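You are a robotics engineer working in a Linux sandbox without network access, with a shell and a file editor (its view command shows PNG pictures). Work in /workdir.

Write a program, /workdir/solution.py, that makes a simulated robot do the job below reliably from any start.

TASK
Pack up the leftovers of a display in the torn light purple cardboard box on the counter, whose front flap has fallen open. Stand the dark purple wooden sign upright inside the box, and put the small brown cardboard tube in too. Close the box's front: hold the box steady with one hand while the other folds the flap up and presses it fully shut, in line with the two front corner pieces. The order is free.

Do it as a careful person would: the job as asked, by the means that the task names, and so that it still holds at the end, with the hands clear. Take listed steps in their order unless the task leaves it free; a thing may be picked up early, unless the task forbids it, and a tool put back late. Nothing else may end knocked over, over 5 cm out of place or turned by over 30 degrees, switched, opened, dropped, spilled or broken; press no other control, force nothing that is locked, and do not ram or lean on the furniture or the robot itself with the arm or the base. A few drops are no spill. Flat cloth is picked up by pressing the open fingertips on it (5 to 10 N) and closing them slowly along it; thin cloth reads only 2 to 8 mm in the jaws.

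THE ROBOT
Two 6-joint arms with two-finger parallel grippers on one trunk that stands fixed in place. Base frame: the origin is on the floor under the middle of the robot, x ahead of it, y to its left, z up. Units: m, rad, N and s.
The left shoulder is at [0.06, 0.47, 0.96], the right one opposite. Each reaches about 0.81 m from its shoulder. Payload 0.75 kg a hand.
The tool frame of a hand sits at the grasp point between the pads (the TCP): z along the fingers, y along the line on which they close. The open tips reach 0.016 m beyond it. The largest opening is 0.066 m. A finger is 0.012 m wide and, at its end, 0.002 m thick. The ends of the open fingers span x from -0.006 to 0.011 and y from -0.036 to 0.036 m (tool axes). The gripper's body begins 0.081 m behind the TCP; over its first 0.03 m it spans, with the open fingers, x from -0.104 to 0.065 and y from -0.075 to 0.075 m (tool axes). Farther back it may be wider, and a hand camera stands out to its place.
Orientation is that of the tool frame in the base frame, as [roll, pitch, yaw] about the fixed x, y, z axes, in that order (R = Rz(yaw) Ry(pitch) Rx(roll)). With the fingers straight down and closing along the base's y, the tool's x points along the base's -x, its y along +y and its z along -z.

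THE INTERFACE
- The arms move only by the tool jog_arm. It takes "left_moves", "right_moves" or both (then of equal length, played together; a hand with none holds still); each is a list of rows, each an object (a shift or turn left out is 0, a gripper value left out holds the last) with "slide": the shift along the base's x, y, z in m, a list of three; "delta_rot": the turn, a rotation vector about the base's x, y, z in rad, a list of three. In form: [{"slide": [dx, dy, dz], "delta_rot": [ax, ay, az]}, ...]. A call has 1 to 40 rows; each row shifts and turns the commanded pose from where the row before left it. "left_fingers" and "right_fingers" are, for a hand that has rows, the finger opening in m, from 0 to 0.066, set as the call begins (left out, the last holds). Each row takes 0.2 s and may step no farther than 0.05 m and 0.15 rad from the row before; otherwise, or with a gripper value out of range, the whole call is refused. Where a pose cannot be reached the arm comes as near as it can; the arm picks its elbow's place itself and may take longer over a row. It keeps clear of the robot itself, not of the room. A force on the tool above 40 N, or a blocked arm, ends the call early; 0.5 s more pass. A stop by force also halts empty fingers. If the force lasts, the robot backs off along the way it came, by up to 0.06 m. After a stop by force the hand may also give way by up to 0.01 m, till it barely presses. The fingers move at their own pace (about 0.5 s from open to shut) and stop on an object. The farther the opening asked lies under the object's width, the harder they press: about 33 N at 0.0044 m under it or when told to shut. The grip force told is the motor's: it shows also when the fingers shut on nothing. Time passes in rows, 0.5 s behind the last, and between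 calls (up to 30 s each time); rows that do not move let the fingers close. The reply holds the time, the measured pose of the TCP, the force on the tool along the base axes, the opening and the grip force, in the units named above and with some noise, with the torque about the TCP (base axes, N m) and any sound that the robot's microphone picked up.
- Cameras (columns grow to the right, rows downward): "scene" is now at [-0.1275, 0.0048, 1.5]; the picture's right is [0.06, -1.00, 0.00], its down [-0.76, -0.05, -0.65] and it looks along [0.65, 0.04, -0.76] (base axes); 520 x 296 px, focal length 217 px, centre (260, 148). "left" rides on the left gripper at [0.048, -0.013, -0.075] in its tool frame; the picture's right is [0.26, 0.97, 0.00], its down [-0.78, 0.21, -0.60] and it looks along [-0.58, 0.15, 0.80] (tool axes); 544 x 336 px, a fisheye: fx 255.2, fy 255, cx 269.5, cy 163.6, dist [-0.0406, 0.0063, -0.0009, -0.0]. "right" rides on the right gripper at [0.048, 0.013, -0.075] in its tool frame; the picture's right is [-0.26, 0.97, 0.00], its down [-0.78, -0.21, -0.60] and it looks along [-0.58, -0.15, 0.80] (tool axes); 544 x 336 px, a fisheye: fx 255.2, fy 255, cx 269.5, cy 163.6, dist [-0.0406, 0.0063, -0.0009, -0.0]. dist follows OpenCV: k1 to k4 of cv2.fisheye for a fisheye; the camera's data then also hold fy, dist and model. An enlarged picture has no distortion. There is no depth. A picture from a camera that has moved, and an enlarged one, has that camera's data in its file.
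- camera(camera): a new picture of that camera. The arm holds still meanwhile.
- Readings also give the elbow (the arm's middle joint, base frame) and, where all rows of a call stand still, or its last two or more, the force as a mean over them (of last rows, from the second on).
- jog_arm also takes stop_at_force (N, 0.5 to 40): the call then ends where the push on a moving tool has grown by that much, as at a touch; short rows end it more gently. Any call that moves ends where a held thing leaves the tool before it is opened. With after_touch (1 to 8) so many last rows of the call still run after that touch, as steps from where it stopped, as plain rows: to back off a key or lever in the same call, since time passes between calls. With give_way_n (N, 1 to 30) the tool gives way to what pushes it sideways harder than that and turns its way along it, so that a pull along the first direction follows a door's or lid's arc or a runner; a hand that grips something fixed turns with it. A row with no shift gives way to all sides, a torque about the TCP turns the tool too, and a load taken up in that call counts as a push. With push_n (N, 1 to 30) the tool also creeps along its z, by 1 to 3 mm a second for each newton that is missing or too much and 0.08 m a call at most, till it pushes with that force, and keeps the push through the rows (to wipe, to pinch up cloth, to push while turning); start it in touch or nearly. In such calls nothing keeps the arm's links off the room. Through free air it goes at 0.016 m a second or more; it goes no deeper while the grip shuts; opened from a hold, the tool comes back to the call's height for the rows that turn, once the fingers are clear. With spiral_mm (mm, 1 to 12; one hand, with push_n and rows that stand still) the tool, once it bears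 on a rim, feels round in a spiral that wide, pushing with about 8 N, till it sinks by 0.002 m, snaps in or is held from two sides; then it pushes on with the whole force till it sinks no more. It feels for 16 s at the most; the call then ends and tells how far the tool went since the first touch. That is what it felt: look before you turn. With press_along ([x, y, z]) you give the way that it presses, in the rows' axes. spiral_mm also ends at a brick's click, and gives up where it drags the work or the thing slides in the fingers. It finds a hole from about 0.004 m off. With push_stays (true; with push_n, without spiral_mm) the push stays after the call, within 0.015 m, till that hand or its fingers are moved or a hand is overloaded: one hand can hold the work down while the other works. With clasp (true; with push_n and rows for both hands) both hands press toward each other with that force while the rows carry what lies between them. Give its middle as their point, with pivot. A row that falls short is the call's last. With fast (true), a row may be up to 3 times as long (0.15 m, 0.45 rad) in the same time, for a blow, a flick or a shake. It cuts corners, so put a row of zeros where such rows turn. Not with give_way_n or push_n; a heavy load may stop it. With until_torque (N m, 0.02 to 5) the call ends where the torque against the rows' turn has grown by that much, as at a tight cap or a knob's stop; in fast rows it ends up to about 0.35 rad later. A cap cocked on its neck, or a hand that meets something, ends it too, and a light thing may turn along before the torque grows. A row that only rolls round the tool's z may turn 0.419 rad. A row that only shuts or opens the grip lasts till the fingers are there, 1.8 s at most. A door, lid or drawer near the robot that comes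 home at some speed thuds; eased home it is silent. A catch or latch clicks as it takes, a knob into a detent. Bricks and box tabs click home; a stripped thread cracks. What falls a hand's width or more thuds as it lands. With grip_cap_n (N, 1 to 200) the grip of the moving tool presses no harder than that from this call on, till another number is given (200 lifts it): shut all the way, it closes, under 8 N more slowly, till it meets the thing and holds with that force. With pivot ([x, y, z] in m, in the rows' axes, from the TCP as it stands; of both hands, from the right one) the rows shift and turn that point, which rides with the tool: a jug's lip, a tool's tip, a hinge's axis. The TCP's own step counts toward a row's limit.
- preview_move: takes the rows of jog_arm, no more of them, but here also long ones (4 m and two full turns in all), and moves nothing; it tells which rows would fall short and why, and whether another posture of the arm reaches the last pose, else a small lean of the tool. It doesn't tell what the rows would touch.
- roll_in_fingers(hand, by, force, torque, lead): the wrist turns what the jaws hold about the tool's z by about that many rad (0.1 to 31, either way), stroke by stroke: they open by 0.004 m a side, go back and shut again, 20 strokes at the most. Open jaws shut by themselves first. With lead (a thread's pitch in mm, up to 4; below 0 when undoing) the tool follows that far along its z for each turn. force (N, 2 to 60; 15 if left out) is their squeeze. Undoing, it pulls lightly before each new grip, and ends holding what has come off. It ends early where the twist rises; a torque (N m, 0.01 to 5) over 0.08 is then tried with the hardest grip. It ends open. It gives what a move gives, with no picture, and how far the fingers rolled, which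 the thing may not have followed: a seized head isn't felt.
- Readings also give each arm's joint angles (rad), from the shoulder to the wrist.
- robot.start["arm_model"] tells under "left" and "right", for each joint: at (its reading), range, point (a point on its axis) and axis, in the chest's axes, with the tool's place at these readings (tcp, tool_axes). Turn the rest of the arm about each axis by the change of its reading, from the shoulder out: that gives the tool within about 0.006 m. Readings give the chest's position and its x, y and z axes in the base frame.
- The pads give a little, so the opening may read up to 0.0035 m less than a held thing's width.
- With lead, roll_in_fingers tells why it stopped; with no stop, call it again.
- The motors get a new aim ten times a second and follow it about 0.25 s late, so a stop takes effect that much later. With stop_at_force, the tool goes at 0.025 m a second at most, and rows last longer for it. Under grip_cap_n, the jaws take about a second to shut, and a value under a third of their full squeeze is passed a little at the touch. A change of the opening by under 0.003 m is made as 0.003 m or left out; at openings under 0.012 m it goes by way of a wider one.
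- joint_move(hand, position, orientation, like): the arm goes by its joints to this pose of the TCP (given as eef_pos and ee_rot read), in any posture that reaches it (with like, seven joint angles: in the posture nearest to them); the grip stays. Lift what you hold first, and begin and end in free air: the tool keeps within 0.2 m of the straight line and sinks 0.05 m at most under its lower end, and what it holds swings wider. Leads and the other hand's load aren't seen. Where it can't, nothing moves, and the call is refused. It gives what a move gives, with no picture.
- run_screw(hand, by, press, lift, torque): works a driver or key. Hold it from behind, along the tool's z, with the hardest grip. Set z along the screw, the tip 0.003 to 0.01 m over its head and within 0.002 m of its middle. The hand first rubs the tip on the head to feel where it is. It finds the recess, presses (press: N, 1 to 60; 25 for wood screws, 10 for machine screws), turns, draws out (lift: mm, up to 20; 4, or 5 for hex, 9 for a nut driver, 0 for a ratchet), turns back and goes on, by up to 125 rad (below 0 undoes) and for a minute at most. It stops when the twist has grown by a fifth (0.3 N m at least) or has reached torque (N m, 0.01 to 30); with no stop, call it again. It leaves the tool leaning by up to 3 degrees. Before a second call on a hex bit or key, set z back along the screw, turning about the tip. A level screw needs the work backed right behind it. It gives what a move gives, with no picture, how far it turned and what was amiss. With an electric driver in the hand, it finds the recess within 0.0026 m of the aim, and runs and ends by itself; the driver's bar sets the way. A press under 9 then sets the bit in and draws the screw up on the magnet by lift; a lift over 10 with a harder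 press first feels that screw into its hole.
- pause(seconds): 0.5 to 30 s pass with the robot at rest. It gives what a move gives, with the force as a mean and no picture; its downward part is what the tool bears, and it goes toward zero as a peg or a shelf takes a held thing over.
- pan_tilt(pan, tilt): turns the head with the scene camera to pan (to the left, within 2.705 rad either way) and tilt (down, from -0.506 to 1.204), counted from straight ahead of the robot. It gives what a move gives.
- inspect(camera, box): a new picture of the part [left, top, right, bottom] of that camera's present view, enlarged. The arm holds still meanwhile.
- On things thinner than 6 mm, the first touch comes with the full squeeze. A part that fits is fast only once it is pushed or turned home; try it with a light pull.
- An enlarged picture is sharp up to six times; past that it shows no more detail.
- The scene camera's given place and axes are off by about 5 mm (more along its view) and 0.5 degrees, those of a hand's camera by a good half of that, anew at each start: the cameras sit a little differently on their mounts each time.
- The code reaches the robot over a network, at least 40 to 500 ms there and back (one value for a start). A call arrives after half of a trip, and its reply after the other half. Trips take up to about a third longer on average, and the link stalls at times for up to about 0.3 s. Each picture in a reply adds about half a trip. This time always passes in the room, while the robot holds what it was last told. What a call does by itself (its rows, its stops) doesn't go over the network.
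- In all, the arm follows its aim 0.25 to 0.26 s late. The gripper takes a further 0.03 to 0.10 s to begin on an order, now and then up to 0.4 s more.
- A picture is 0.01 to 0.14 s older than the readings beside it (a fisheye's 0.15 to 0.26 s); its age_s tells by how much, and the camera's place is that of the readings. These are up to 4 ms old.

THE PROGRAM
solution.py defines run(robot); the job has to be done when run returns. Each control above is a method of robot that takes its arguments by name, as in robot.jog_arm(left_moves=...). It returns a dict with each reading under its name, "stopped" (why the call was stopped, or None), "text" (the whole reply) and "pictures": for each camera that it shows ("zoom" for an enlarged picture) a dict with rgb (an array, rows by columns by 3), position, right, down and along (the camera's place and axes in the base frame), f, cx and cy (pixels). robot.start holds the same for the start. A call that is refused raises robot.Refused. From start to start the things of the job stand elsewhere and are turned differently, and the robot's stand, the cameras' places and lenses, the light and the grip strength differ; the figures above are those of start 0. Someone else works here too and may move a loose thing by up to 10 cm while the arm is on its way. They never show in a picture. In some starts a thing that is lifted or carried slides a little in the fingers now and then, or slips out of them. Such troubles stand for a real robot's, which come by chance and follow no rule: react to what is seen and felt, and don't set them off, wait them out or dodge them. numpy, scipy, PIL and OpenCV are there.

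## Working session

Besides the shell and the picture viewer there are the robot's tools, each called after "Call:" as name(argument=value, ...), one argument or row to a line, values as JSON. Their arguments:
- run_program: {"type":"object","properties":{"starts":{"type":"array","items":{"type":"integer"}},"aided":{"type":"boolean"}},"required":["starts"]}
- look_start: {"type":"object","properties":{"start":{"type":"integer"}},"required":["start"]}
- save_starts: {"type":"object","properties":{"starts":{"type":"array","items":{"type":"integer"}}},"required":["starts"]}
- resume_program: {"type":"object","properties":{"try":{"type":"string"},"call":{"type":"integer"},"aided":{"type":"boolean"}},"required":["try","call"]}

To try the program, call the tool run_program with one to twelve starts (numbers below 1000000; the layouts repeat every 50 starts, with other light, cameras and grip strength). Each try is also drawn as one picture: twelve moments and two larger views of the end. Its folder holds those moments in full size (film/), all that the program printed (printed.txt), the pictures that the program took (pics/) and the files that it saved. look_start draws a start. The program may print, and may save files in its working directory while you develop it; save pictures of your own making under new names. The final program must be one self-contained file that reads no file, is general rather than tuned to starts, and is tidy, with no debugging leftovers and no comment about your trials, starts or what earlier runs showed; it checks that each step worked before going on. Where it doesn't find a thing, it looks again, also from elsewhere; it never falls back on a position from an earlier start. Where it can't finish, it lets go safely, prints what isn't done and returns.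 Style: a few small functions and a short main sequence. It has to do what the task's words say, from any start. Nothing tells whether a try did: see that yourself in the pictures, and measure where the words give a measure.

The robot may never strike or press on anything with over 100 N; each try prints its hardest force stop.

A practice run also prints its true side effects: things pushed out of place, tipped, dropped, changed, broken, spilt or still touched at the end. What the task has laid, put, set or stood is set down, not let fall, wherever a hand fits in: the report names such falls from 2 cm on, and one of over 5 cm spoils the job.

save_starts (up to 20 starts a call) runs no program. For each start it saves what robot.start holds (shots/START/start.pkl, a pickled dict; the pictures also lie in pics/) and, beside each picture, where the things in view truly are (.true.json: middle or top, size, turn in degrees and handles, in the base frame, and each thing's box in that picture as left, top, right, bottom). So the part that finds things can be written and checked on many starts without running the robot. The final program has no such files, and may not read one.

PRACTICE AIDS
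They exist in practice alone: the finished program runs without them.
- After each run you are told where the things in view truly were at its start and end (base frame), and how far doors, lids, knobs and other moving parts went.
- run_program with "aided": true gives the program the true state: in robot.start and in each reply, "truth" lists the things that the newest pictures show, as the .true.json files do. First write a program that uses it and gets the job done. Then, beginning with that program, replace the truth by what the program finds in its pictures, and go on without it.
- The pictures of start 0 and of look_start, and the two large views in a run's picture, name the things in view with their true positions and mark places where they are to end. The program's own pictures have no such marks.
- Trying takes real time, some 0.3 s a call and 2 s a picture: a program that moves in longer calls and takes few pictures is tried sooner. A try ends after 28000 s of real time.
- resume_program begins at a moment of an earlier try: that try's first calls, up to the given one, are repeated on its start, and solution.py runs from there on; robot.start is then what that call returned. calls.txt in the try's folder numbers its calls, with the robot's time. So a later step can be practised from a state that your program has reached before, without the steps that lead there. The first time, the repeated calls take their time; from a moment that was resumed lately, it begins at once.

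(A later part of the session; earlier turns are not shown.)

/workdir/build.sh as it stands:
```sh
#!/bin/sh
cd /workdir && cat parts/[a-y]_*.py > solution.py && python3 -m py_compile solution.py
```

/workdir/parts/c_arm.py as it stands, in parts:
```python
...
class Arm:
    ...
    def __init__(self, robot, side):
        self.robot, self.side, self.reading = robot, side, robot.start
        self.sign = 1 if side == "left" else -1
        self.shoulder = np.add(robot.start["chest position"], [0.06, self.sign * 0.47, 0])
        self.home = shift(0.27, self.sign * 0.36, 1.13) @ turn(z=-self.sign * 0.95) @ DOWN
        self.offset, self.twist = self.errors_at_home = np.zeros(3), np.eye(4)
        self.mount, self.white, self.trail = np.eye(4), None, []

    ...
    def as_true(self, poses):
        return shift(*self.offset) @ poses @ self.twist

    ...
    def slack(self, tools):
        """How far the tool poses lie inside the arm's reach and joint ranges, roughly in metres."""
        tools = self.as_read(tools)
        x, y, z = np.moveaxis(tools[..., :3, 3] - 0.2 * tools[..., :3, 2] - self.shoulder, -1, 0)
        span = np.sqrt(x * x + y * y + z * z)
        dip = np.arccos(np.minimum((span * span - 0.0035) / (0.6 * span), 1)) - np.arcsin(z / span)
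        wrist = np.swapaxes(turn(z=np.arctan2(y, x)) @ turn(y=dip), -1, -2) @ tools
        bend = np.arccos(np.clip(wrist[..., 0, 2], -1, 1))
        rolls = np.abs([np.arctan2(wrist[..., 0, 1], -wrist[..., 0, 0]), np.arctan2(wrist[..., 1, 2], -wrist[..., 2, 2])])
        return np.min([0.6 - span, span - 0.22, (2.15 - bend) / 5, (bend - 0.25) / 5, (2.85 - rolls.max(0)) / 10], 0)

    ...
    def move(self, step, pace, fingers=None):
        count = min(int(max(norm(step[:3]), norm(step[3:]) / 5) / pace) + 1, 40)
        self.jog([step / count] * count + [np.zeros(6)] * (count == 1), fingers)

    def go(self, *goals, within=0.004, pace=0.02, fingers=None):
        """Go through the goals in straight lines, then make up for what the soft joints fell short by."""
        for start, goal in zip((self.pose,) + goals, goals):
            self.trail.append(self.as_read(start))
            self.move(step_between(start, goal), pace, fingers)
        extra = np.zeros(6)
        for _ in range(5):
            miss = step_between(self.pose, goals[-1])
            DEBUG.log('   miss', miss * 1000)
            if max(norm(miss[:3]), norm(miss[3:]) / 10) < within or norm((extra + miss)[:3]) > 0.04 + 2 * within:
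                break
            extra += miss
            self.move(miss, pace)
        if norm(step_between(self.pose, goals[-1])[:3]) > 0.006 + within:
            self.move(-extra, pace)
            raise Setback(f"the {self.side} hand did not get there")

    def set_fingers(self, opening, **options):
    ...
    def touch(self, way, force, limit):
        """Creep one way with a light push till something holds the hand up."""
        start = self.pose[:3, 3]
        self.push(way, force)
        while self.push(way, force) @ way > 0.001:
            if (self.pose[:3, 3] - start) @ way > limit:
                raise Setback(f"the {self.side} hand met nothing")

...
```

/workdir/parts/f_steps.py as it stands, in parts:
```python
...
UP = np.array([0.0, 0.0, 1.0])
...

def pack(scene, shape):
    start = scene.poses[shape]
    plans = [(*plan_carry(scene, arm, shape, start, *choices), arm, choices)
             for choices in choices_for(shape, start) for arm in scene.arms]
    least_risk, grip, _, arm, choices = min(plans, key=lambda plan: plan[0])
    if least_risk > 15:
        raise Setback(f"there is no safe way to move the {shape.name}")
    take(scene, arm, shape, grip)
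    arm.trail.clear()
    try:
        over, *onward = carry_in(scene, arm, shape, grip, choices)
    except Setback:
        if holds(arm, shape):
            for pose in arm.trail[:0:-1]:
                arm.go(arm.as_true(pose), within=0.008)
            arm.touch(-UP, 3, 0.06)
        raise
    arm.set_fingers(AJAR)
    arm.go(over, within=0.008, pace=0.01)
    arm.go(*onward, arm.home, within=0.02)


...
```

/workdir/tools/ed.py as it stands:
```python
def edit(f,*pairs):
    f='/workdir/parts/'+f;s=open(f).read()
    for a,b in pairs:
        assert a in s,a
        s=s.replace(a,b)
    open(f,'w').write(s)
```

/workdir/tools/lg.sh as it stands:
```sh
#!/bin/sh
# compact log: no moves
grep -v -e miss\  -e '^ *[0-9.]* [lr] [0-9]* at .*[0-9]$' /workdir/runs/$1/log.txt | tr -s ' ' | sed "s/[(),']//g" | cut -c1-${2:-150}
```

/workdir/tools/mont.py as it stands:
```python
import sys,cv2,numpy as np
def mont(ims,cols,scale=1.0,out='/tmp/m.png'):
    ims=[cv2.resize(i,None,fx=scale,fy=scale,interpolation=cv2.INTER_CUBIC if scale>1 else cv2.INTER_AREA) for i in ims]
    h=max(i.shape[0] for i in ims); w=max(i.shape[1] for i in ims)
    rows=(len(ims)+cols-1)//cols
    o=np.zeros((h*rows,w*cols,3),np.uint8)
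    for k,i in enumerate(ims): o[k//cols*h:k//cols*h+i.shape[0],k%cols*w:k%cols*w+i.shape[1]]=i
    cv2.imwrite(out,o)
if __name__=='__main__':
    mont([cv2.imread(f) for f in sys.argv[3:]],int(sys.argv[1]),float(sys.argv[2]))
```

```bash
cd /workdir && python3 - <<'E'
exec(open('tools/ed.py').read())
edit('c_arm.py',
("self.mount, self.white, self.trail = np.eye(4), None, []","self.mount, self.white, self.trail, self.caution = np.eye(4), None, [], 0.0"),
("        return np.min([0.6 - span, span - 0.22, (2.15 - bend) / 5, (bend - 0.25) / 5, (2.85 - rolls.max(0)) / 10], 0)",
 "        margins = [0.6 - span, span - 0.22, (2.15 - bend) / 5, (bend - 0.25) / 5, (2.85 - rolls.max(0)) / 10]\n        return np.min(margins, 0) - self.caution"),
("            self.move(-extra, pace)\n","            self.move(-extra, pace)\n            self.caution = min(self.caution + 0.008, 0.016)\n"))
edit('f_steps.py',
('''def pack(scene, shape):''','''def put_back(arm):
    """Take the held thing back the way it came and lower it till it rests."""
    with suppress(Setback):
        for pose in arm.trail[:0:-1]:
            arm.go(arm.as_true(pose), within=0.008)
    arm.touch(-UP, 3, 0.1)


def pack(scene, shape):'''),
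('''            for pose in arm.trail[:0:-1]:
                arm.go(arm.as_true(pose), within=0.008)
            arm.touch(-UP, 3, 0.06)
''','''            put_back(arm)
'''))
E
echo '{}' > tools/troubles.json && ./build.sh
```

```text
(no output)
```

Call:
run_program(
  starts=[1000,2001,3002,4004,5005,6006,7008,8010,9017,10018,11025,12026],
)

```text
start 1000: the program ran to its end; ended at 253 s after 168 calls; force stops 0; side effects: none; picture: runs/025_start1000/film.png
truly, at the start (base frame, m): desk sign middle [0.253, 0.204, 0.93], turned 178.0 degrees; torn display box top [0.423, -0.078, 0.864], turned -102.0 degrees; spent label core middle [0.293, -0.289, 0.887], turned -118.0 degrees; torn display box middle [0.421, -0.078, 0.945], turned -102.0 degrees; torn box flap middle [0.317, -0.065, 0.869], turned to 0.3 degrees (shut 88.0, open 0.0); cash box key middle [0.522, -0.38, 0.946], turned to 0.0 degrees (shut 0.0, open 90.0); price checker switch middle [0.506, 0.438, 0.899], turned to 12.0 degrees (shut -12.0, open 12.0); void key middle [0.506, 0.36, 0.898], slid to -0.0 (shut 0.0, open 0.003); cash box lid middle [0.587, -0.38, 0.95], turned to -0.0 degrees (shut 0.0, open 105.0); clear key middle [0.506, 0.3, 0.898], slid to -0.0 (shut 0.0, open 0.003); mint swirl lid middle [0.55, 0.565, 0.883], turned -90.0 degrees; mint lip balm tester middle [0.55, 0.565, 0.866], turned -90.0 degrees; cash box middle [0.59, -0.38, 0.897], turned -90.0 degrees; lemon swirl lid middle [0.55, 0.64, 0.883], turned -90.0 degrees; lemon lip balm tester middle [0.55, 0.64, 0.866], turned -90.0 degrees
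truly, at the end (base frame, m): desk sign middle [0.449, -0.051, 0.934], turned -88.0 degrees; torn display box top [0.434, -0.077, 0.864], turned -104.0 degrees; spent label core middle [0.457, -0.131, 0.892], turned -125.0 degrees; torn display box middle [0.432, -0.077, 0.945], turned -104.0 degrees; torn box flap middle [0.364, -0.068, 0.893], turned to 88.0 degrees (shut 88.0, open 0.0); void key middle [0.506, 0.36, 0.898], slid to -0.0 (shut 0.0, open 0.003); clear key middle [0.506, 0.3, 0.898], slid to -0.0 (shut 0.0, open 0.003); price checker switch middle [0.506, 0.438, 0.899], turned to 12.0 degrees (shut -12.0, open 12.0); cash box lid middle [0.587, -0.38, 0.95], turned to -0.0 degrees (shut 0.0, open 105.0); cash box middle [0.59, -0.38, 0.897], turned -90.0 degrees; mint swirl lid middle [0.55, 0.565, 0.883], turned -90.0 degrees; mint lip balm tester middle [0.55, 0.565, 0.866], turned -90.0 degrees
truly, parts that move: torn box flap turns from 88 (shut) to 0 (open) degrees: 0.3 at the start, 0.1 to 88 on the way, 88 at the end; cash box key turns from 0 (shut) to 90 (open) degrees: 0 at the start, 0 to 0 on the way, 0 at the end; price checker switch turns from -12 (shut) to 12 (open) degrees: 12 at the start, 12 to 12 on the way, 12 at the end; void key slides from 0 (shut) to 3 (open) mm: -0 at the start, -0 to -0 on the way, -0 at the end; cash box lid turns from 0 (shut) to 105 (open) degrees: -0 at the start, -0 to -0 on the way, -0 at the end; clear key slides from 0 (shut) to 3 (open) mm: -0 at the start, -0 to -0 on the way, -0 at the end; top supply chest drawer slides from 0 (shut) to 615 (open) mm: 0 at the start, 0 to 0 on the way, 0 at the end; second supply chest drawer slides from 0 (shut) to 615 (open) mm: 0 at the start, 0 to 0 on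 the way, 0 at the end

start 2001: the program ran to its end; ended at 288 s after 183 calls; force stops 0; side effects: none; picture: runs/025_start2001/film.png
truly, at the start (base frame, m): desk sign middle [0.346, 0.132, 0.93], turned 28.0 degrees; torn display box top [0.441, -0.091, 0.864], turned -91.0 degrees; spent label core middle [0.33, -0.293, 0.887], turned -178.0 degrees; torn display box middle [0.439, -0.091, 0.945], turned -91.0 degrees; torn box flap middle [0.334, -0.097, 0.869], turned to 0.3 degrees (shut 88.0, open 0.0); price checker switch middle [0.506, 0.438, 0.899], turned to 12.0 degrees (shut -12.0, open 12.0); void key middle [0.506, 0.36, 0.898], slid to -0.0 (shut 0.0, open 0.003); clear key middle [0.506, 0.3, 0.898], slid to -0.0 (shut 0.0, open 0.003); mint swirl lid middle [0.55, 0.565, 0.883], turned -90.0 degrees; mint lip balm tester middle [0.55, 0.565, 0.866], turned -90.0 degrees; cash box key middle [0.522, -0.38, 0.946], turned to 0.0 degrees (shut 0.0, open 90.0); lemon swirl lid middle [0.55, 0.64, 0.883], turned -90.0 degrees; lemon lip balm tester middle [0.55, 0.64, 0.866], turned -90.0 degrees; cash box lid middle [0.587, -0.38, 0.95], turned to -0.0 degrees (shut 0.0, open 105.0)
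truly, at the end (base frame, m): desk sign middle [0.463, -0.07, 0.934], turned 64.0 degrees; torn display box top [0.45, -0.093, 0.864], turned -93.0 degrees; spent label core middle [0.484, -0.15, 0.892], turned 163.0 degrees; torn display box middle [0.448, -0.093, 0.945], turned -93.0 degrees; torn box flap middle [0.38, -0.096, 0.893], turned to 88.0 degrees (shut 88.0, open 0.0); void key middle [0.506, 0.36, 0.898], slid to -0.0 (shut 0.0, open 0.003); clear key middle [0.506, 0.3, 0.898], slid to -0.0 (shut 0.0, open 0.003); price checker switch middle [0.506, 0.438, 0.899], turned to 12.0 degrees (shut -12.0, open 12.0); cash box lid middle [0.587, -0.38, 0.95], turned to -0.0 degrees (shut 0.0, open 105.0); cash box middle [0.59, -0.38, 0.897], turned -90.0 degrees; mint swirl lid middle [0.55, 0.565, 0.883], turned -90.0 degrees; mint lip balm tester middle [0.55, 0.565, 0.866], turned -90.0 degrees
truly, parts that move: torn box flap turns from 88 (shut) to 0 (open) degrees: 0.3 at the start, 0.2 to 88 on the way, 88 at the end; price checker switch turns from -12 (shut) to 12 (open) degrees: 12 at the start, 12 to 12 on the way, 12 at the end; void key slides from 0 (shut) to 3 (open) mm: -0 at the start, -0 to -0 on the way, -0 at the end; clear key slides from 0 (shut) to 3 (open) mm: -0 at the start, -0 to -0 on the way, -0 at the end; cash box key turns from 0 (shut) to 90 (open) degrees: 0 at the start, 0 to 0 on the way, 0 at the end; cash box lid turns from 0 (shut) to 105 (open) degrees: -0 at the start, -0 to -0 on the way, -0 at the end; top supply chest drawer slides from 0 (shut) to 615 (open) mm: 0 at the start, 0 to 0 on the way, 0 at the end; second supply chest drawer slides from 0 (shut) to 615 (open) mm: 0 at the start, 0 to 0 on the way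, 0 at the end

start 3002: the program ran to its end; ended at 268 s after 173 calls; force stops 0; side effects: none; picture: runs/025_start3002/film.png
truly, at the start (base frame, m): desk sign middle [0.278, 0.106, 0.93], turned 101.0 degrees; torn display box top [0.431, -0.05, 0.864], turned -90.0 degrees; spent label core middle [0.247, -0.281, 0.887], turned -143.0 degrees; torn display box middle [0.429, -0.05, 0.945], turned -90.0 degrees; torn box flap middle [0.325, -0.058, 0.869], turned to 0.3 degrees (shut 88.0, open 0.0); cash box key middle [0.522, -0.38, 0.946], turned to 0.0 degrees (shut 0.0, open 90.0); price checker switch middle [0.506, 0.438, 0.899], turned to 12.0 degrees (shut -12.0, open 12.0); void key middle [0.506, 0.36, 0.898], slid to -0.0 (shut 0.0, open 0.003); cash box lid middle [0.587, -0.38, 0.95], turned to -0.0 degrees (shut 0.0, open 105.0); clear key middle [0.506, 0.3, 0.898], slid to -0.0 (shut 0.0, open 0.003); mint swirl lid middle [0.55, 0.565, 0.883], turned -90.0 degrees; mint lip balm tester middle [0.55, 0.565, 0.866], turned -90.0 degrees; cash box middle [0.59, -0.38, 0.897], turned -90.0 degrees; lemon swirl lid middle [0.55, 0.64, 0.883], turned -90.0 degrees; lemon lip balm tester middle [0.55, 0.64, 0.866], turned -90.0 degrees
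truly, at the end (base frame, m): desk sign middle [0.45, -0.026, 0.934], turned 66.0 degrees; torn display box top [0.437, -0.048, 0.864], turned -90.0 degrees; spent label core middle [0.472, -0.1, 0.892], turned -138.0 degrees; torn display box middle [0.435, -0.048, 0.945], turned -90.0 degrees; torn box flap middle [0.366, -0.055, 0.893], turned to 88.0 degrees (shut 88.0, open 0.0); void key middle [0.506, 0.36, 0.898], slid to -0.0 (shut 0.0, open 0.003); clear key middle [0.506, 0.3, 0.898], slid to -0.0 (shut 0.0, open 0.003); price checker switch middle [0.506, 0.438, 0.899], turned to 12.0 degrees (shut -12.0, open 12.0); cash box lid middle [0.587, -0.38, 0.95], turned to -0.0 degrees (shut 0.0, open 105.0); cash box middle [0.59, -0.38, 0.897], turned -90.0 degrees; mint swirl lid middle [0.55, 0.565, 0.883], turned -90.0 degrees; mint lip balm tester middle [0.55, 0.565, 0.866], turned -90.0 degrees
truly, parts that move: torn box flap turns from 88 (shut) to 0 (open) degrees: 0.3 at the start, 0.1 to 88 on the way, 88 at the end; cash box key turns from 0 (shut) to 90 (open) degrees: 0 at the start, 0 to 0 on the way, 0 at the end; price checker switch turns from -12 (shut) to 12 (open) degrees: 12 at the start, 12 to 12 on the way, 12 at the end; void key slides from 0 (shut) to 3 (open) mm: -0 at the start, -0 to -0 on the way, -0 at the end; cash box lid turns from 0 (shut) to 105 (open) degrees: -0 at the start, -0 to -0 on the way, -0 at the end; clear key slides from 0 (shut) to 3 (open) mm: -0 at the start, -0 to -0 on the way, -0 at the end; top supply chest drawer slides from 0 (shut) to 615 (open) mm: 0 at the start, 0 to 0 on the way, 0 at the end; second supply chest drawer slides from 0 (shut) to 615 (open) mm: 0 at the start, 0 to 0 on the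 way, 0 at the end

start 4004: the program ran to its end; ended at 291 s after 172 calls; force stops 0; side effects: none; picture: runs/025_start4004/film.png
truly, at the start (base frame, m): desk sign middle [0.284, 0.018, 0.93], turned -15.0 degrees; torn display box top [0.431, -0.1, 0.864], turned -90.0 degrees; spent label core middle [0.404, -0.262, 0.887], turned -120.0 degrees; torn display box middle [0.429, -0.1, 0.945], turned -90.0 degrees; torn box flap middle [0.325, -0.108, 0.869], turned to 0.3 degrees (shut 88.0, open 0.0); price checker switch middle [0.506, 0.388, 0.899], turned to 12.0 degrees (shut -12.0, open 12.0); void key middle [0.506, 0.31, 0.898], slid to -0.0 (shut 0.0, open 0.003); mint swirl lid middle [0.55, 0.515, 0.883], turned -90.0 degrees; mint lip balm tester middle [0.55, 0.515, 0.866], turned -90.0 degrees; lemon swirl lid middle [0.55, 0.59, 0.883], turned -90.0 degrees; clear key middle [0.506, 0.25, 0.898], slid to -0.0 (shut 0.0, open 0.003); cash box key middle [0.522, -0.43, 0.946], turned to 0.0 degrees (shut 0.0, open 90.0); mint lip balm middle [0.55, 0.705, 0.877], turned -85.0 degrees
truly, at the end (base frame, m): desk sign middle [0.455, -0.079, 0.934], turned 64.0 degrees; torn display box top [0.442, -0.101, 0.864], turned -92.0 degrees; spent label core middle [0.478, -0.164, 0.892], turned 91.0 degrees; torn display box middle [0.44, -0.101, 0.945], turned -92.0 degrees; torn box flap middle [0.371, -0.105, 0.893], turned to 88.0 degrees (shut 88.0, open 0.0); price checker switch middle [0.506, 0.388, 0.899], turned to 12.0 degrees (shut -12.0, open 12.0); void key middle [0.506, 0.31, 0.898], slid to -0.0 (shut 0.0, open 0.003); clear key middle [0.506, 0.25, 0.898], slid to -0.0 (shut 0.0, open 0.003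); cash box lid middle [0.587, -0.43, 0.95], turned to -0.0 degrees (shut 0.0, open 105.0); mint swirl lid middle [0.55, 0.515, 0.883], turned -90.0 degrees; cash box middle [0.59, -0.43, 0.897], turned -90.0 degrees; mint lip balm tester middle [0.55, 0.515, 0.866], turned -90.0 degrees; lemon swirl lid middle [0.55, 0.59, 0.883], turned -90.0 degrees
truly, parts that move: torn box flap turns from 88 (shut) to 0 (open) degrees: 0.3 at the start, 0.2 to 88 on the way, 88 at the end; price checker switch turns from -12 (shut) to 12 (open) degrees: 12 at the start, 12 to 12 on the way, 12 at the end; void key slides from 0 (shut) to 3 (open) mm: -0 at the start, -0 to -0 on the way, -0 at the end; clear key slides from 0 (shut) to 3 (open) mm: -0 at the start, -0 to -0 on the way, -0 at the end; cash box key turns from 0 (shut) to 90 (open) degrees: 0 at the start, 0 to 0 on the way, 0 at the end; cash box lid turns from 0 (shut) to 105 (open) degrees: -0 at the start, -0 to -0 on the way, -0 at the end; top supply chest drawer slides from 0 (shut) to 615 (open) mm: 0 at the start, 0 to 0 on the way, 0 at the end; second supply chest drawer slides from 0 (shut) to 615 (open) mm: 0 at the start, 0 to 0 on the way, 0 at the end

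start 5005: the program ran to its end; ended at 283 s after 172 calls; force stops 0; side effects: none; picture: runs/025_start5005/film.png
truly, at the start (base frame, m): desk sign middle [0.381, 0.274, 0.93], turned -38.0 degrees; torn display box top [0.431, 0.0, 0.864], turned -90.0 degrees; spent label core middle [0.395, -0.241, 0.887], turned 79.0 degrees; torn display box middle [0.429, 0.0, 0.945], turned -90.0 degrees; torn box flap middle [0.325, -0.008, 0.869], turned to 0.3 degrees (shut 88.0, open 0.0); price checker switch middle [0.506, 0.488, 0.899], turned to 12.0 degrees (shut -12.0, open 12.0); void key middle [0.506, 0.41, 0.898], slid to -0.0 (shut 0.0, open 0.003); clear key middle [0.506, 0.35, 0.898], slid to -0.0 (shut 0.0, open 0.003); cash box lid middle [0.587, -0.33, 0.95], turned to -0.0 degrees (shut 0.0, open 105.0); mint swirl lid middle [0.55, 0.615, 0.883], turned -90.0 degrees; mint lip balm tester middle [0.55, 0.615, 0.866], turned -90.0 degrees; cash box middle [0.59, -0.33, 0.897], turned -90.0 degrees; lemon swirl lid middle [0.55, 0.69, 0.883], turned -90.0 degrees
truly, at the end (base frame, m): desk sign middle [0.443, 0.041, 0.934], turned -73.0 degrees; torn display box top [0.441, 0.0, 0.864], turned -92.0 degrees; spent label core middle [0.472, -0.049, 0.892], turned 61.0 degrees; torn display box middle [0.439, 0.0, 0.945], turned -92.0 degrees; torn box flap middle [0.37, -0.005, 0.893], turned to 88.0 degrees (shut 88.0, open 0.0); clear key middle [0.506, 0.35, 0.898], slid to -0.0 (shut 0.0, open 0.003); void key middle [0.506, 0.41, 0.898], slid to -0.0 (shut 0.0, open 0.003); price checker switch middle [0.506, 0.488, 0.899], turned to 12.0 degrees (shut -12.0, open 12.0); cash box lid middle [0.587, -0.33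, 0.95], turned to -0.0 degrees (shut 0.0, open 105.0); cash box middle [0.59, -0.33, 0.897], turned -90.0 degrees
truly, parts that move: torn box flap turns from 88 (shut) to 0 (open) degrees: 0.3 at the start, 0.1 to 88 on the way, 88 at the end; price checker switch turns from -12 (shut) to 12 (open) degrees: 12 at the start, 12 to 12 on the way, 12 at the end; void key slides from 0 (shut) to 3 (open) mm: -0 at the start, -0 to -0 on the way, -0 at the end; clear key slides from 0 (shut) to 3 (open) mm: -0 at the start, -0 to -0 on the way, -0 at the end; cash box lid turns from 0 (shut) to 105 (open) degrees: -0 at the start, -0 to -0 on the way, -0 at the end; cash box key turns from 0 (shut) to 90 (open) degrees: 0 at the start, 0 to 0 on the way, 0 at the end; top supply chest drawer slides from 0 (shut) to 615 (open) mm: 0 at the start, 0 to 0 on the way, 0 at the end; second supply chest drawer slides from 0 (shut) to 615 (open) mm: 0 at the start, 0 to 0 on the way, 0 at the end

start 6006: the program ran to its end; ended at 307 s after 196 calls; force stops 0; side effects: none; picture: runs/025_start6006/film.png
truly, at the start (base frame, m): desk sign middle [0.303, 0.146, 0.93], turned -179.0 degrees; torn display box top [0.481, -0.05, 0.864], turned -90.0 degrees; spent label core middle [0.495, -0.373, 0.887], turned 29.0 degrees; torn display box middle [0.479, -0.05, 0.945], turned -90.0 degrees; torn box flap middle [0.375, -0.058, 0.869], turned to 0.3 degrees (shut 88.0, open 0.0); price checker switch middle [0.556, 0.438, 0.899], turned to 12.0 degrees (shut -12.0, open 12.0); void key middle [0.556, 0.36, 0.898], slid to -0.0 (shut 0.0, open 0.003); clear key middle [0.556, 0.3, 0.898], slid to -0.0 (shut 0.0, open 0.003); mint swirl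 lid middle [0.6, 0.565, 0.883], turned -90.0 degrees; cash box key middle [0.572, -0.38, 0.946], turned to 0.0 degrees (shut 0.0, open 90.0); lemon swirl lid middle [0.6, 0.64, 0.883], turned -90.0 degrees
truly, at the end (base frame, m): desk sign middle [0.496, -0.008, 0.934], turned 99.0 degrees; torn display box top [0.503, -0.045, 0.864], turned -95.0 degrees; spent label core middle [0.535, -0.093, 0.892], turned 67.0 degrees; torn display box middle [0.5, -0.046, 0.945], turned -95.0 degrees; torn box flap middle [0.432, -0.047, 0.893], turned to 88.0 degrees (shut 88.0, open 0.0); void key middle [0.556, 0.36, 0.898], slid to -0.0 (shut 0.0, open 0.003); clear key middle [0.556, 0.3, 0.898], slid to -0.0 (shut 0.0, open 0.003); price checker switch middle [0.556, 0.438, 0.899], turned to 12.0 degrees (shut -12.0, open 12.0); cash box lid middle [0.637, -0.38, 0.95], turned to -0.0 degrees (shut 0.0, open 105.0); cash box middle [0.64, -0.38, 0.897], turned -90.0 degrees
truly, parts that move: torn box flap turns from 88 (shut) to 0 (open) degrees: 0.3 at the start, 0.1 to 88 on the way, 88 at the end; price checker switch turns from -12 (shut) to 12 (open) degrees: 12 at the start, 12 to 12 on the way, 12 at the end; void key slides from 0 (shut) to 3 (open) mm: -0 at the start, -0 to -0 on the way, -0 at the end; clear key slides from 0 (shut) to 3 (open) mm: -0 at the start, -0 to -0 on the way, -0 at the end; cash box key turns from 0 (shut) to 90 (open) degrees: 0 at the start, 0 to 0 on the way, 0 at the end; cash box lid turns from 0 (shut) to 105 (open) degrees: -0 at the start, -0 to -0 on the way, -0 at the end; top supply chest drawer slides from 0 (shut) to 615 (open) mm: 0 at the start, 0 to 0 on the way, 0 at the end; second supply chest drawer slides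 from 0 (shut) to 615 (open) mm: 0 at the start, 0 to 0 on the way, 0 at the end
Setback: the flap did not come up

start 7008: the program ran to its end; ended at 248 s after 173 calls; force stops 0; side effects: none; picture: runs/025_start7008/film.png
truly, at the start (base frame, m): desk sign middle [0.273, 0.172, 0.93], turned -64.0 degrees; torn display box top [0.431, 0.0, 0.864], turned -90.0 degrees; spent label core middle [0.382, -0.192, 0.887], turned -63.0 degrees; torn display box middle [0.429, 0.0, 0.945], turned -90.0 degrees; torn box flap middle [0.325, -0.008, 0.869], turned to 0.3 degrees (shut 88.0, open 0.0); price checker switch middle [0.506, 0.488, 0.899], turned to 12.0 degrees (shut -12.0, open 12.0); void key middle [0.506, 0.41, 0.898], slid to -0.0 (shut 0.0, open 0.003); cash box lid middle [0.587, -0.33, 0.95], turned to -0.0 degrees (shut 0.0, open 105.0); mint swirl lid middle [0.55, 0.615, 0.883], turned -90.0 degrees; mint lip balm tester middle [0.55, 0.615, 0.866], turned -90.0 degrees; cash box middle [0.59, -0.33, 0.897], turned -90.0 degrees; lemon swirl lid middle [0.55, 0.69, 0.883], turned -90.0 degrees
truly, at the end (base frame, m): desk sign middle [0.429, 0.04, 0.934], turned 90.0 degrees; torn display box top [0.44, -0.002, 0.864], turned -92.0 degrees; spent label core middle [0.472, -0.025, 0.892], turned -85.0 degrees; torn display box middle [0.438, -0.002, 0.945], turned -92.0 degrees; torn box flap middle [0.369, -0.006, 0.893], turned to 88.0 degrees (shut 88.0, open 0.0); clear key middle [0.506, 0.35, 0.898], slid to -0.0 (shut 0.0, open 0.003); void key middle [0.506, 0.41, 0.898], slid to -0.0 (shut 0.0, open 0.003); price checker switch middle [0.506, 0.488, 0.899], turned to 12.0 degrees (shut -12.0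, open 12.0); cash box lid middle [0.587, -0.33, 0.95], turned to -0.0 degrees (shut 0.0, open 105.0); cash box middle [0.59, -0.33, 0.897], turned -90.0 degrees
truly, parts that move: torn box flap turns from 88 (shut) to 0 (open) degrees: 0.3 at the start, 0 to 88 on the way, 88 at the end; price checker switch turns from -12 (shut) to 12 (open) degrees: 12 at the start, 12 to 12 on the way, 12 at the end; void key slides from 0 (shut) to 3 (open) mm: -0 at the start, -0 to -0 on the way, -0 at the end; cash box lid turns from 0 (shut) to 105 (open) degrees: -0 at the start, -0 to -0 on the way, -0 at the end; clear key slides from 0 (shut) to 3 (open) mm: -0 at the start, -0 to -0 on the way, -0 at the end; cash box key turns from 0 (shut) to 90 (open) degrees: 0 at the start, 0 to 0 on the way, 0 at the end; top supply chest drawer slides from 0 (shut) to 615 (open) mm: 0 at the start, 0 to 0 on the way, 0 at the end; second supply chest drawer slides from 0 (shut) to 615 (open) mm: 0 at the start, 0 to 0 on the way, 0 at the end

start 8010: the program ran to its end; ended at 266 s after 169 calls; force stops 0; side effects: none; picture: runs/025_start8010/film.png
truly, at the start (base frame, m): desk sign middle [0.329, 0.167, 0.93], turned 141.0 degrees; torn display box top [0.437, -0.051, 0.864], turned -84.0 degrees; spent label core middle [0.39, -0.252, 0.887], turned -12.0 degrees; torn display box middle [0.435, -0.051, 0.945], turned -84.0 degrees; torn box flap middle [0.332, -0.07, 0.869], turned to 0.3 degrees (shut 88.0, open 0.0); cash box key middle [0.522, -0.38, 0.946], turned to 0.0 degrees (shut 0.0, open 90.0); price checker switch middle [0.506, 0.438, 0.899], turned to 12.0 degrees (shut -12.0, open 12.0); void key middle [0.506, 0.36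, 0.898], slid to -0.0 (shut 0.0, open 0.003); cash box lid middle [0.587, -0.38, 0.95], turned to -0.0 degrees (shut 0.0, open 105.0); mint swirl lid middle [0.55, 0.565, 0.883], turned -90.0 degrees; cash box middle [0.59, -0.38, 0.897], turned -90.0 degrees; lemon swirl lid middle [0.55, 0.64, 0.883], turned -90.0 degrees; lemon lip balm tester middle [0.55, 0.64, 0.866], turned -90.0 degrees
truly, at the end (base frame, m): desk sign middle [0.454, -0.018, 0.934], turned 100.0 degrees; torn display box top [0.452, -0.052, 0.864], turned -88.0 degrees; spent label core middle [0.487, -0.1, 0.892], turned -28.0 degrees; torn display box middle [0.45, -0.052, 0.945], turned -88.0 degrees; torn box flap middle [0.382, -0.061, 0.893], turned to 88.0 degrees (shut 88.0, open 0.0); void key middle [0.506, 0.36, 0.898], slid to -0.0 (shut 0.0, open 0.003); price checker switch middle [0.506, 0.438, 0.899], turned to 12.0 degrees (shut -12.0, open 12.0); cash box lid middle [0.587, -0.38, 0.95], turned to -0.0 degrees (shut 0.0, open 105.0); cash box middle [0.59, -0.38, 0.897], turned -90.0 degrees; mint swirl lid middle [0.55, 0.565, 0.883], turned -90.0 degrees
truly, parts that move: torn box flap turns from 88 (shut) to 0 (open) degrees: 0.3 at the start, 0.1 to 88 on the way, 88 at the end; cash box key turns from 0 (shut) to 90 (open) degrees: 0 at the start, 0 to 0 on the way, 0 at the end; price checker switch turns from -12 (shut) to 12 (open) degrees: 12 at the start, 12 to 12 on the way, 12 at the end; void key slides from 0 (shut) to 3 (open) mm: -0 at the start, -0 to -0 on the way, -0 at the end; cash box lid turns from 0 (shut) to 105 (open) degrees: -0 at the start, -0 to -0 on the way, -0 at the end; clear key slides from 0 (shut) to 3 (open) mm: -0 at the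 start, -0 to -0 on the way, -0 at the end; top supply chest drawer slides from 0 (shut) to 615 (open) mm: 0 at the start, 0 to 0 on the way, 0 at the end; second supply chest drawer slides from 0 (shut) to 615 (open) mm: 0 at the start, 0 to 0 on the way, 0 at the end

start 9017: the program ran to its end; ended at 314 s after 196 calls; force stops 0; side effects: none; picture: runs/025_start9017/film.png
truly, at the start (base frame, m): desk sign middle [0.319, 0.046, 0.93], turned -130.0 degrees; torn display box top [0.481, -0.1, 0.864], turned -90.0 degrees; spent label core middle [0.315, -0.414, 0.887], turned 73.0 degrees; torn display box middle [0.479, -0.1, 0.945], turned -90.0 degrees; torn box flap middle [0.375, -0.108, 0.869], turned to 0.3 degrees (shut 88.0, open 0.0); price checker switch middle [0.556, 0.388, 0.899], turned to 12.0 degrees (shut -12.0, open 12.0); void key middle [0.556, 0.31, 0.898], slid to -0.0 (shut 0.0, open 0.003); mint swirl lid middle [0.6, 0.515, 0.883], turned -90.0 degrees; mint lip balm tester middle [0.6, 0.515, 0.866], turned -90.0 degrees; lemon swirl lid middle [0.6, 0.59, 0.883], turned -90.0 degrees; clear key middle [0.556, 0.25, 0.898], slid to -0.0 (shut 0.0, open 0.003); lemon lip balm tester middle [0.6, 0.59, 0.866], turned -90.0 degrees
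truly, at the end (base frame, m): desk sign middle [0.514, -0.108, 0.934], turned -120.0 degrees; torn display box top [0.502, -0.107, 0.864], turned -88.0 degrees; spent label core middle [0.539, -0.159, 0.892], turned 107.0 degrees; torn display box middle [0.5, -0.108, 0.945], turned -88.0 degrees; torn box flap middle [0.432, -0.117, 0.893], turned to 88.0 degrees (shut 88.0, open 0.0); price checker switch middle [0.556, 0.388, 0.899], turned to 12.0 degrees (shut -12.0, open 12.0); void key middle [0.556, 0.31, 0.898], slid to -0.0 (shut 0.0, open 0.003); clear key middle [0.556, 0.25, 0.898], slid to -0.0 (shut 0.0, open 0.003); cash box lid middle [0.637, -0.43, 0.95], turned to -0.0 degrees (shut 0.0, open 105.0); mint swirl lid middle [0.6, 0.515, 0.883], turned -90.0 degrees; cash box middle [0.64, -0.43, 0.897], turned -90.0 degrees
truly, parts that move: torn box flap turns from 88 (shut) to 0 (open) degrees: 0.3 at the start, 0.2 to 88 on the way, 88 at the end; price checker switch turns from -12 (shut) to 12 (open) degrees: 12 at the start, 12 to 12 on the way, 12 at the end; void key slides from 0 (shut) to 3 (open) mm: -0 at the start, -0 to -0 on the way, -0 at the end; clear key slides from 0 (shut) to 3 (open) mm: -0 at the start, -0 to -0 on the way, -0 at the end; cash box key turns from 0 (shut) to 90 (open) degrees: 0 at the start, 0 to 0 on the way, 0 at the end; cash box lid turns from 0 (shut) to 105 (open) degrees: -0 at the start, -0 to -0 on the way, -0 at the end; top supply chest drawer slides from 0 (shut) to 615 (open) mm: 0 at the start, 0 to 0 on the way, 0 at the end; second supply chest drawer slides from 0 (shut) to 615 (open) mm: 0 at the start, 0 to 0 on the way, 0 at the end
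Setback: the flap did not come up

start 10018: the program ran to its end; ended at 301 s after 166 calls; force stops 0; side effects: none; picture: runs/025_start10018/film.png
truly, at the start (base frame, m): desk sign middle [0.399, 0.31, 0.93], turned -67.0 degrees; torn display box top [0.481, 0.0, 0.864], turned -90.0 degrees; spent label core middle [0.514, -0.222, 0.887], turned -117.0 degrees; torn display box middle [0.479, 0.0, 0.945], turned -90.0 degrees; torn box flap middle [0.375, -0.008, 0.869], turned to 0.3 degrees (shut 88.0, open 0.0); price checker switch middle [0.556, 0.488, 0.899], turned to 12.0 degrees (shut -12.0, open 12.0); void key middle [0.556, 0.41, 0.898], slid to -0.0 (shut 0.0, open 0.003); cash box lid middle [0.637, -0.33, 0.95], turned to -0.0 degrees (shut 0.0, open 105.0); mint swirl lid middle [0.6, 0.615, 0.883], turned -90.0 degrees; mint lip balm tester middle [0.6, 0.615, 0.866], turned -90.0 degrees
truly, at the end (base frame, m): desk sign middle [0.492, 0.036, 0.934], turned -79.0 degrees; torn display box top [0.492, -0.006, 0.864], turned -92.0 degrees; spent label core middle [0.522, -0.036, 0.892], turned -124.0 degrees; torn display box middle [0.49, -0.006, 0.945], turned -92.0 degrees; torn box flap middle [0.421, -0.01, 0.893], turned to 88.0 degrees (shut 88.0, open 0.0); clear key middle [0.556, 0.35, 0.898], slid to -0.0 (shut 0.0, open 0.003); void key middle [0.556, 0.41, 0.898], slid to -0.0 (shut 0.0, open 0.003); price checker switch middle [0.556, 0.488, 0.899], turned to 12.0 degrees (shut -12.0, open 12.0); cash box lid middle [0.637, -0.33, 0.95], turned to -0.0 degrees (shut 0.0, open 105.0); cash box middle [0.64, -0.33, 0.897], turned -90.0 degrees
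truly, parts that move: torn box flap turns from 88 (shut) to 0 (open) degrees: 0.3 at the start, -0 to 88 on the way, 88 at the end; price checker switch turns from -12 (shut) to 12 (open) degrees: 12 at the start, 12 to 12 on the way, 12 at the end; void key slides from 0 (shut) to 3 (open) mm: -0 at the start, -0 to -0 on the way, -0 at the end; cash box lid turns from 0 (shut) to 105 (open) degrees: -0 at the start, -0 to -0 on the way, -0 at the end; clear key slides from 0 (shut) to 3 (open) mm: -0 at the start, -0 to -0 on the way, -0 at the end; cash box key turns from 0 (shut) to 90 (open) degrees: 0 at the start, 0 to 0 on the way, 0 at the end; top supply chest drawer slides from 0 (shut) to 615 (open) mm: 0 at the start, 0 to 0 on the way, 0 at the end; second supply chest drawer slides from 0 (shut) to 615 (open) mm: 0 at the start, 0 to 0 on the way, 0 at the end

start 11025: the program ran to its end; ended at 278 s after 169 calls; force stops 0; side effects: none; picture: runs/025_start11025/film.png
truly, at the start (base frame, m): desk sign middle [0.34, 0.27, 0.93], turned -56.0 degrees; torn display box top [0.431, 0.0, 0.864], turned -90.0 degrees; spent label core middle [0.335, -0.326, 0.887], turned -38.0 degrees; torn display box middle [0.429, 0.0, 0.945], turned -90.0 degrees; torn box flap middle [0.325, -0.008, 0.869], turned to 0.3 degrees (shut 88.0, open 0.0); price checker switch middle [0.506, 0.488, 0.899], turned to 12.0 degrees (shut -12.0, open 12.0); void key middle [0.506, 0.41, 0.898], slid to -0.0 (shut 0.0, open 0.003); clear key middle [0.506, 0.35, 0.898], slid to -0.0 (shut 0.0, open 0.003); cash box lid middle [0.587, -0.33, 0.95], turned to -0.0 degrees (shut 0.0, open 105.0); mint swirl lid middle [0.55, 0.615, 0.883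], turned -90.0 degrees; mint lip balm tester middle [0.55, 0.615, 0.866], turned -90.0 degrees; cash box middle [0.59, -0.33, 0.897], turned -90.0 degrees; lemon swirl lid middle [0.55, 0.69, 0.883], turned -90.0 degrees
truly, at the end (base frame, m): desk sign middle [0.445, 0.041, 0.934], turned 92.0 degrees; torn display box top [0.444, 0.002, 0.864], turned -93.0 degrees; spent label core middle [0.475, -0.028, 0.892], turned -16.0 degrees; torn display box middle [0.442, 0.002, 0.945], turned -93.0 degrees; torn box flap middle [0.373, -0.001, 0.893], turned to 88.0 degrees (shut 88.0, open 0.0); clear key middle [0.506, 0.35, 0.898], slid to -0.0 (shut 0.0, open 0.003); void key middle [0.506, 0.41, 0.898], slid to -0.0 (shut 0.0, open 0.003); price checker switch middle [0.506, 0.488, 0.899], turned to 12.0 degrees (shut -12.0, open 12.0); cash box lid middle [0.587, -0.33, 0.95], turned to -0.0 degrees (shut 0.0, open 105.0); cash box middle [0.59, -0.33, 0.897], turned -90.0 degrees
truly, parts that move: torn box flap turns from 88 (shut) to 0 (open) degrees: 0.3 at the start, 0.1 to 88 on the way, 88 at the end; price checker switch turns from -12 (shut) to 12 (open) degrees: 12 at the start, 12 to 12 on the way, 12 at the end; void key slides from 0 (shut) to 3 (open) mm: -0 at the start, -0 to -0 on the way, -0 at the end; clear key slides from 0 (shut) to 3 (open) mm: -0 at the start, -0 to -0 on the way, -0 at the end; cash box lid turns from 0 (shut) to 105 (open) degrees: -0 at the start, -0 to -0 on the way, -0 at the end; cash box key turns from 0 (shut) to 90 (open) degrees: 0 at the start, 0 to 0 on the way, 0 at the end; top supply chest drawer slides from 0 (shut) to 615 (open) mm: 0 at the start, 0 to 0 on the way, 0 at the end; second supply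 chest drawer slides from 0 (shut) to 615 (open) mm: 0 at the start, 0 to 0 on the way, 0 at the end

start 12026: the program ran to its end; ended at 348 s after 235 calls; force stops 0; side effects: none; picture: runs/025_start12026/film.png
truly, at the start (base frame, m): desk sign middle [0.442, 0.253, 0.93], turned -106.0 degrees; torn display box top [0.481, 0.0, 0.864], turned -90.0 degrees; spent label core middle [0.384, -0.19, 0.887], turned -46.0 degrees; torn display box middle [0.479, 0.0, 0.945], turned -90.0 degrees; torn box flap middle [0.375, -0.008, 0.869], turned to 0.3 degrees (shut 88.0, open 0.0); price checker switch middle [0.556, 0.488, 0.899], turned to 12.0 degrees (shut -12.0, open 12.0); void key middle [0.556, 0.41, 0.898], slid to -0.0 (shut 0.0, open 0.003); clear key middle [0.556, 0.35, 0.898], slid to -0.0 (shut 0.0, open 0.003); cash box lid middle [0.637, -0.33, 0.95], turned to -0.0 degrees (shut 0.0, open 105.0); mint swirl lid middle [0.6, 0.615, 0.883], turned -90.0 degrees; mint lip balm tester middle [0.6, 0.615, 0.866], turned -90.0 degrees
truly, at the end (base frame, m): desk sign middle [0.511, -0.006, 0.934], turned -71.0 degrees; torn display box top [0.515, 0.021, 0.864], turned -73.0 degrees; torn display box middle [0.513, 0.02, 0.945], turned -73.0 degrees; torn box flap middle [0.45, -0.006, 0.893], turned to 88.0 degrees (shut 88.0, open 0.0); clear key middle [0.556, 0.35, 0.898], slid to -0.0 (shut 0.0, open 0.003); void key middle [0.556, 0.41, 0.898], slid to -0.0 (shut 0.0, open 0.003); price checker switch middle [0.556, 0.488, 0.899], turned to 12.0 degrees (shut -12.0, open 12.0); cash box lid middle [0.637, -0.33, 0.95], turned to -0.0 degrees (shut 0.0, open 105.0); cash box middle [0.64, -0.33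, 0.897], turned -90.0 degrees
truly, parts that move: torn box flap turns from 88 (shut) to 0 (open) degrees: 0.3 at the start, 0.3 to 88 on the way, 88 at the end; price checker switch turns from -12 (shut) to 12 (open) degrees: 12 at the start, 12 to 12 on the way, 12 at the end; void key slides from 0 (shut) to 3 (open) mm: -0 at the start, -0 to -0 on the way, -0 at the end; clear key slides from 0 (shut) to 3 (open) mm: -0 at the start, -0 to -0 on the way, -0 at the end; cash box lid turns from 0 (shut) to 105 (open) degrees: -0 at the start, -0 to -0 on the way, -0 at the end; cash box key turns from 0 (shut) to 90 (open) degrees: 0 at the start, 0 to 0 on the way, 0 at the end; top supply chest drawer slides from 0 (shut) to 615 (open) mm: 0 at the start, 0 to 0 on the way, 0 at the end; print key slides from 0 (shut) to 3 (open) mm: -0 at the start, -0 to -0 on the way, -0 at the end
Setback: the tube did not reach the floor
```

```bash
cd /workdir && awk '/STEP tube/{n++} n==1' runs/025_start12026/log.txt | grep -v -e "miss" | tr -s ' ' | sed "s/[(),']//g" | cut -c1-120 | sed -n '1,44p' | grep -v confirm; for r in 6006 9017; do tools/lg.sh 025_start$r 110 | awk '/STEP flap/{n++} n>=1' | grep -e TIP -e "fold plan" -e sight -e SETB -e "flap .flap"; done
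```

```text
STEP tube
PLAN tube left 3.11 [11 9 9 15] [-1 0 26] [111 -43] 49
PLAN tube right 0.91 [21 10 20 16] [85 33 24] [110 -14] 42
 25.1 r 16 at [ 346.1 -177.1 186.3] F [-5.8 -15.4 -6.5] w 0.066 0.1
 26.9 r 6 at [ 347.5 -172.8 82.1] F [1.8 2.5 6.1] w 0.066 0.0
PIC 11 sight_right [tube 0.95 0.16] [-8.8 7.7 -3.7 1.7 -0.7 -0. ]
strayed tube None
 29.9 r 2 at [ 362.2 -181.4 61.8] F [0.2 3.9 6.6] w 0.0499 0.0
PIC 13 sight_right [tube 0.95 0.16] [-0.7 -0.2 -0.5 0.1 -0.1 -0. ]
 32.6 r 2 at [ 370.3 -185.2 53.7] F [0.9 3.9 5.8] w 0.0499 0.0
 34.0 r 4 at [ 388.4 -196.2 32.5] F [1.4 4.1 6.6] w 0.0499 0.1
 38.0 r 7 at [ 388.9 -196.8 30.5] F [1.6 -0.6 5.4] w 0.0222 8.5
 39.1 r 3 at [ 386. -200.8 36. ] F [-0.7 -2.0 -10.2] w 0.0222 8.7
 40.3 r 3 at [ 388.7 -196.8 54.7] F [0.9 0.0 -9.3] w 0.0222 8.4
strayed box 0
PLAN tube right 1.0 [23 6 15 16] [98 32 23] [110 -18] 42
 43.5 r 3 at [ 350.7 -193.2 67.3] F [10.1 14.5 -4.4] w 0.0222 8.6
 46.2 r 10 at [342.1 -13.8 115.4] F [-7.6 -17.9 -1.6] w 0.0218 7.3
 47.2 r 2 at [339.5 -9.3 102.9] F [-3.7 -12.3 -0.1] w 0.0216 9.6
strayed box 0
PIC 16 sight_right [box 0.41 1.26] [ 6.3 -3.4 4.3 0.2 3.7 2.7]
PLAN tube right 0.92 [96 6 15 16] [92 38 29] [110 -18] 42
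 52.2 r 2 at [339.4 -9.7 103.9] F [0.4 -2.2 4.2] w 0.0216 9.6
 54.8 r 10 at [518.1 -22.8 99.3] F [-17.1 -23.4 -2.1] w 0.0216 9.6
 55.9 r 2 at [521.3 -22.6 100.3] F [-1.0 1.9 9.5] w 0.0216 9.0
 56.9 r 2 at [521.4 -22.3 98.1] F [-2.1 0.1 10.9] w 0.0216 9.4
 57.9 r 2 at [518.4 -22.7 94.5] F [9.3 19.9 19.3] w 0.0216 10.0
 60.3 r 9 at [518.4 -26.1 84.1] F [-6.5 -7.8 4.7] w 0.0216 9.5
 62.7 r 9 at [518.9 -25.9 84.1] F [-4.0 -6.7 6.5] w 0.0216 9.7
touched at [-1. -1.6 48.6 2.6 10.9 -7.5]
 63.6 r 2 at [517.5 -26.1 87.3] F [-16.8 -23.8 -4.1] w 0.0216 9.6
 64.6 r 2 at [517.6 -22.7 92.7] F [-12.4 -19.3 -5.0] w 0.0216 9.5
 67.0 r 9 at [341. -8.4 94.5] F [8.3 21.2 -2.6] w 0.0216 9.1
 68.0 r 2 at [339.3 -11.3 102.6] F [8.1 20.8 -1.7] w 0.0216 9.5
 69.0 r 2 at [343.9 -13.9 106.8] F [4.9 17.9 -1.7] w 0.0216 8.9
 71.6 r 10 at [ 352.3 -199.2 75. ] F [8.5 15.6 -4.5] w 0.0209 9.1
 72.6 r 2 at [ 351.6 -204.9 68.3] F [3.0 7.3 -2.5] w 0.0209 9.1
 73.8 r 3 at [ 392.2 -205.1 64.1] F [-9.5 -12.0 1.3] w 0.0209 9.5
 76.2 r 9 at [ 396. -200.8 50.8] F [1.0 3.3 5.8] w 0.0209 9.1
 78.6 r 9 at [ 396.4 -200.7 34.9] F [-0.4 1.3 8.1] w 0.0209 9.6
 81.0 r 9 at [ 396.8 -200.3 34.7] F [0.7 3.5 7.3] w 0.0209 9.3
fold plan left 0.75 [58.5 67.9 3.8 2.6 2.3]
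fold plan right 0.25 [53.1 38.9 0.1 16.6 5.5]
PIC 34 sight_right [box 0.42 1.12] [-1.9 -7.2 -4.5 -2.9 1.5 0.4]
PIC 36 sight_left [box 0.42 1.67] [-14.6 -20. 3.5 -1.5 0.7 1.2]
TIP landed [-75.6 1. -2.6] {}
TIP slid [-63. 0.7 0.1] {}
TIP risen [-34.9 3.8 28.8] {}
TIP down [-75.2 0.1 8.9] {}
PIC 37 flap [flap 0.33 0.28] 16
SETBACK the flap did not come up
PIC 39 flap [flap 0.5 0.36] 57
fold plan left 2.09 [58.1 70.5 4. 9.5 2.1]
fold plan right 1.33 [57.5 43.5 2.7 23.3 4.7]
PIC 42 sight_right [box 0.52 1.02] [ 5. -5.7 -8.5 -2.7 1.5 -2.2]
PIC 44 sight_left [box 0.39 1.45] [-14.4 -15.1 9.8 -0.3 1.5 2.3]
TIP down [-77. 0.2 7.9] {}
TIP touched [-2. -6. 47.3] {}
TIP pressed [ 1.7 -9. 46.6] {}
PIC 46 flap [flap 0.8 0.39] 88
fold plan left 2.07 [41.1 79.7 0.7 15.2 1.2]
fold plan right 0.47 [59.4 55.9 -2. 37.3 6.9]
PIC 36 sight_right [box 0.61 0.65] [ 3.5 1.9 -1.8 -0.5 -0.6 0.4]
PIC 38 sight_left [box 0.47 1.38] [ -6.8 -13. 3.4 -1.5 -0.1 -3.7]
TIP landed [-71.2 -3.1 -1.8] {}
TIP slid [-63.4 -3.8 0. ] {}
TIP risen [-35.7 -0.6 34.4] {}
TIP down [-75.1 1.1 9.4] {}
PIC 39 flap [flap 0.4 0.29] 8
SETBACK the flap did not come up
PIC 41 flap [flap 0.65 0.25] 53
fold plan left 2.4 [38. 79.9 -0.4 18.5 2. ]
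fold plan right 1.16 [54. 36.5 -2. 39.9 7.6]
PIC 44 sight_right [box 0.53 1.16] [4.6 0.5 1.3 0.2 0.5 0.6]
PIC 46 sight_left [box 0.43 1.37] [-10.7 -13.8 3.3 -1.2 -0.1 -3.1]
TIP down [-74.2 -2.1 7.9] {}
TIP touched [-8.5 -1.3 41. ] {}
TIP pressed [-4.9 -3. 40.9] {}
PIC 48 flap [flap 0.81 0.39] 88
```

```bash
cd /workdir && ls runs/025_start12026/film/ | tr '\n' ' '; python3 tools/mont.py 3 0.6 runs/025_start12026/dbg_01{1,3,6}*png
```

```text
00_0s.png 01_17s.png 02_38s.png 03_60s.png 04_79s.png 05_109s.png 06_128s.png 07_160s.png 08_192s.png 09_241s.png 10_289s.png 11_348s.png 
```

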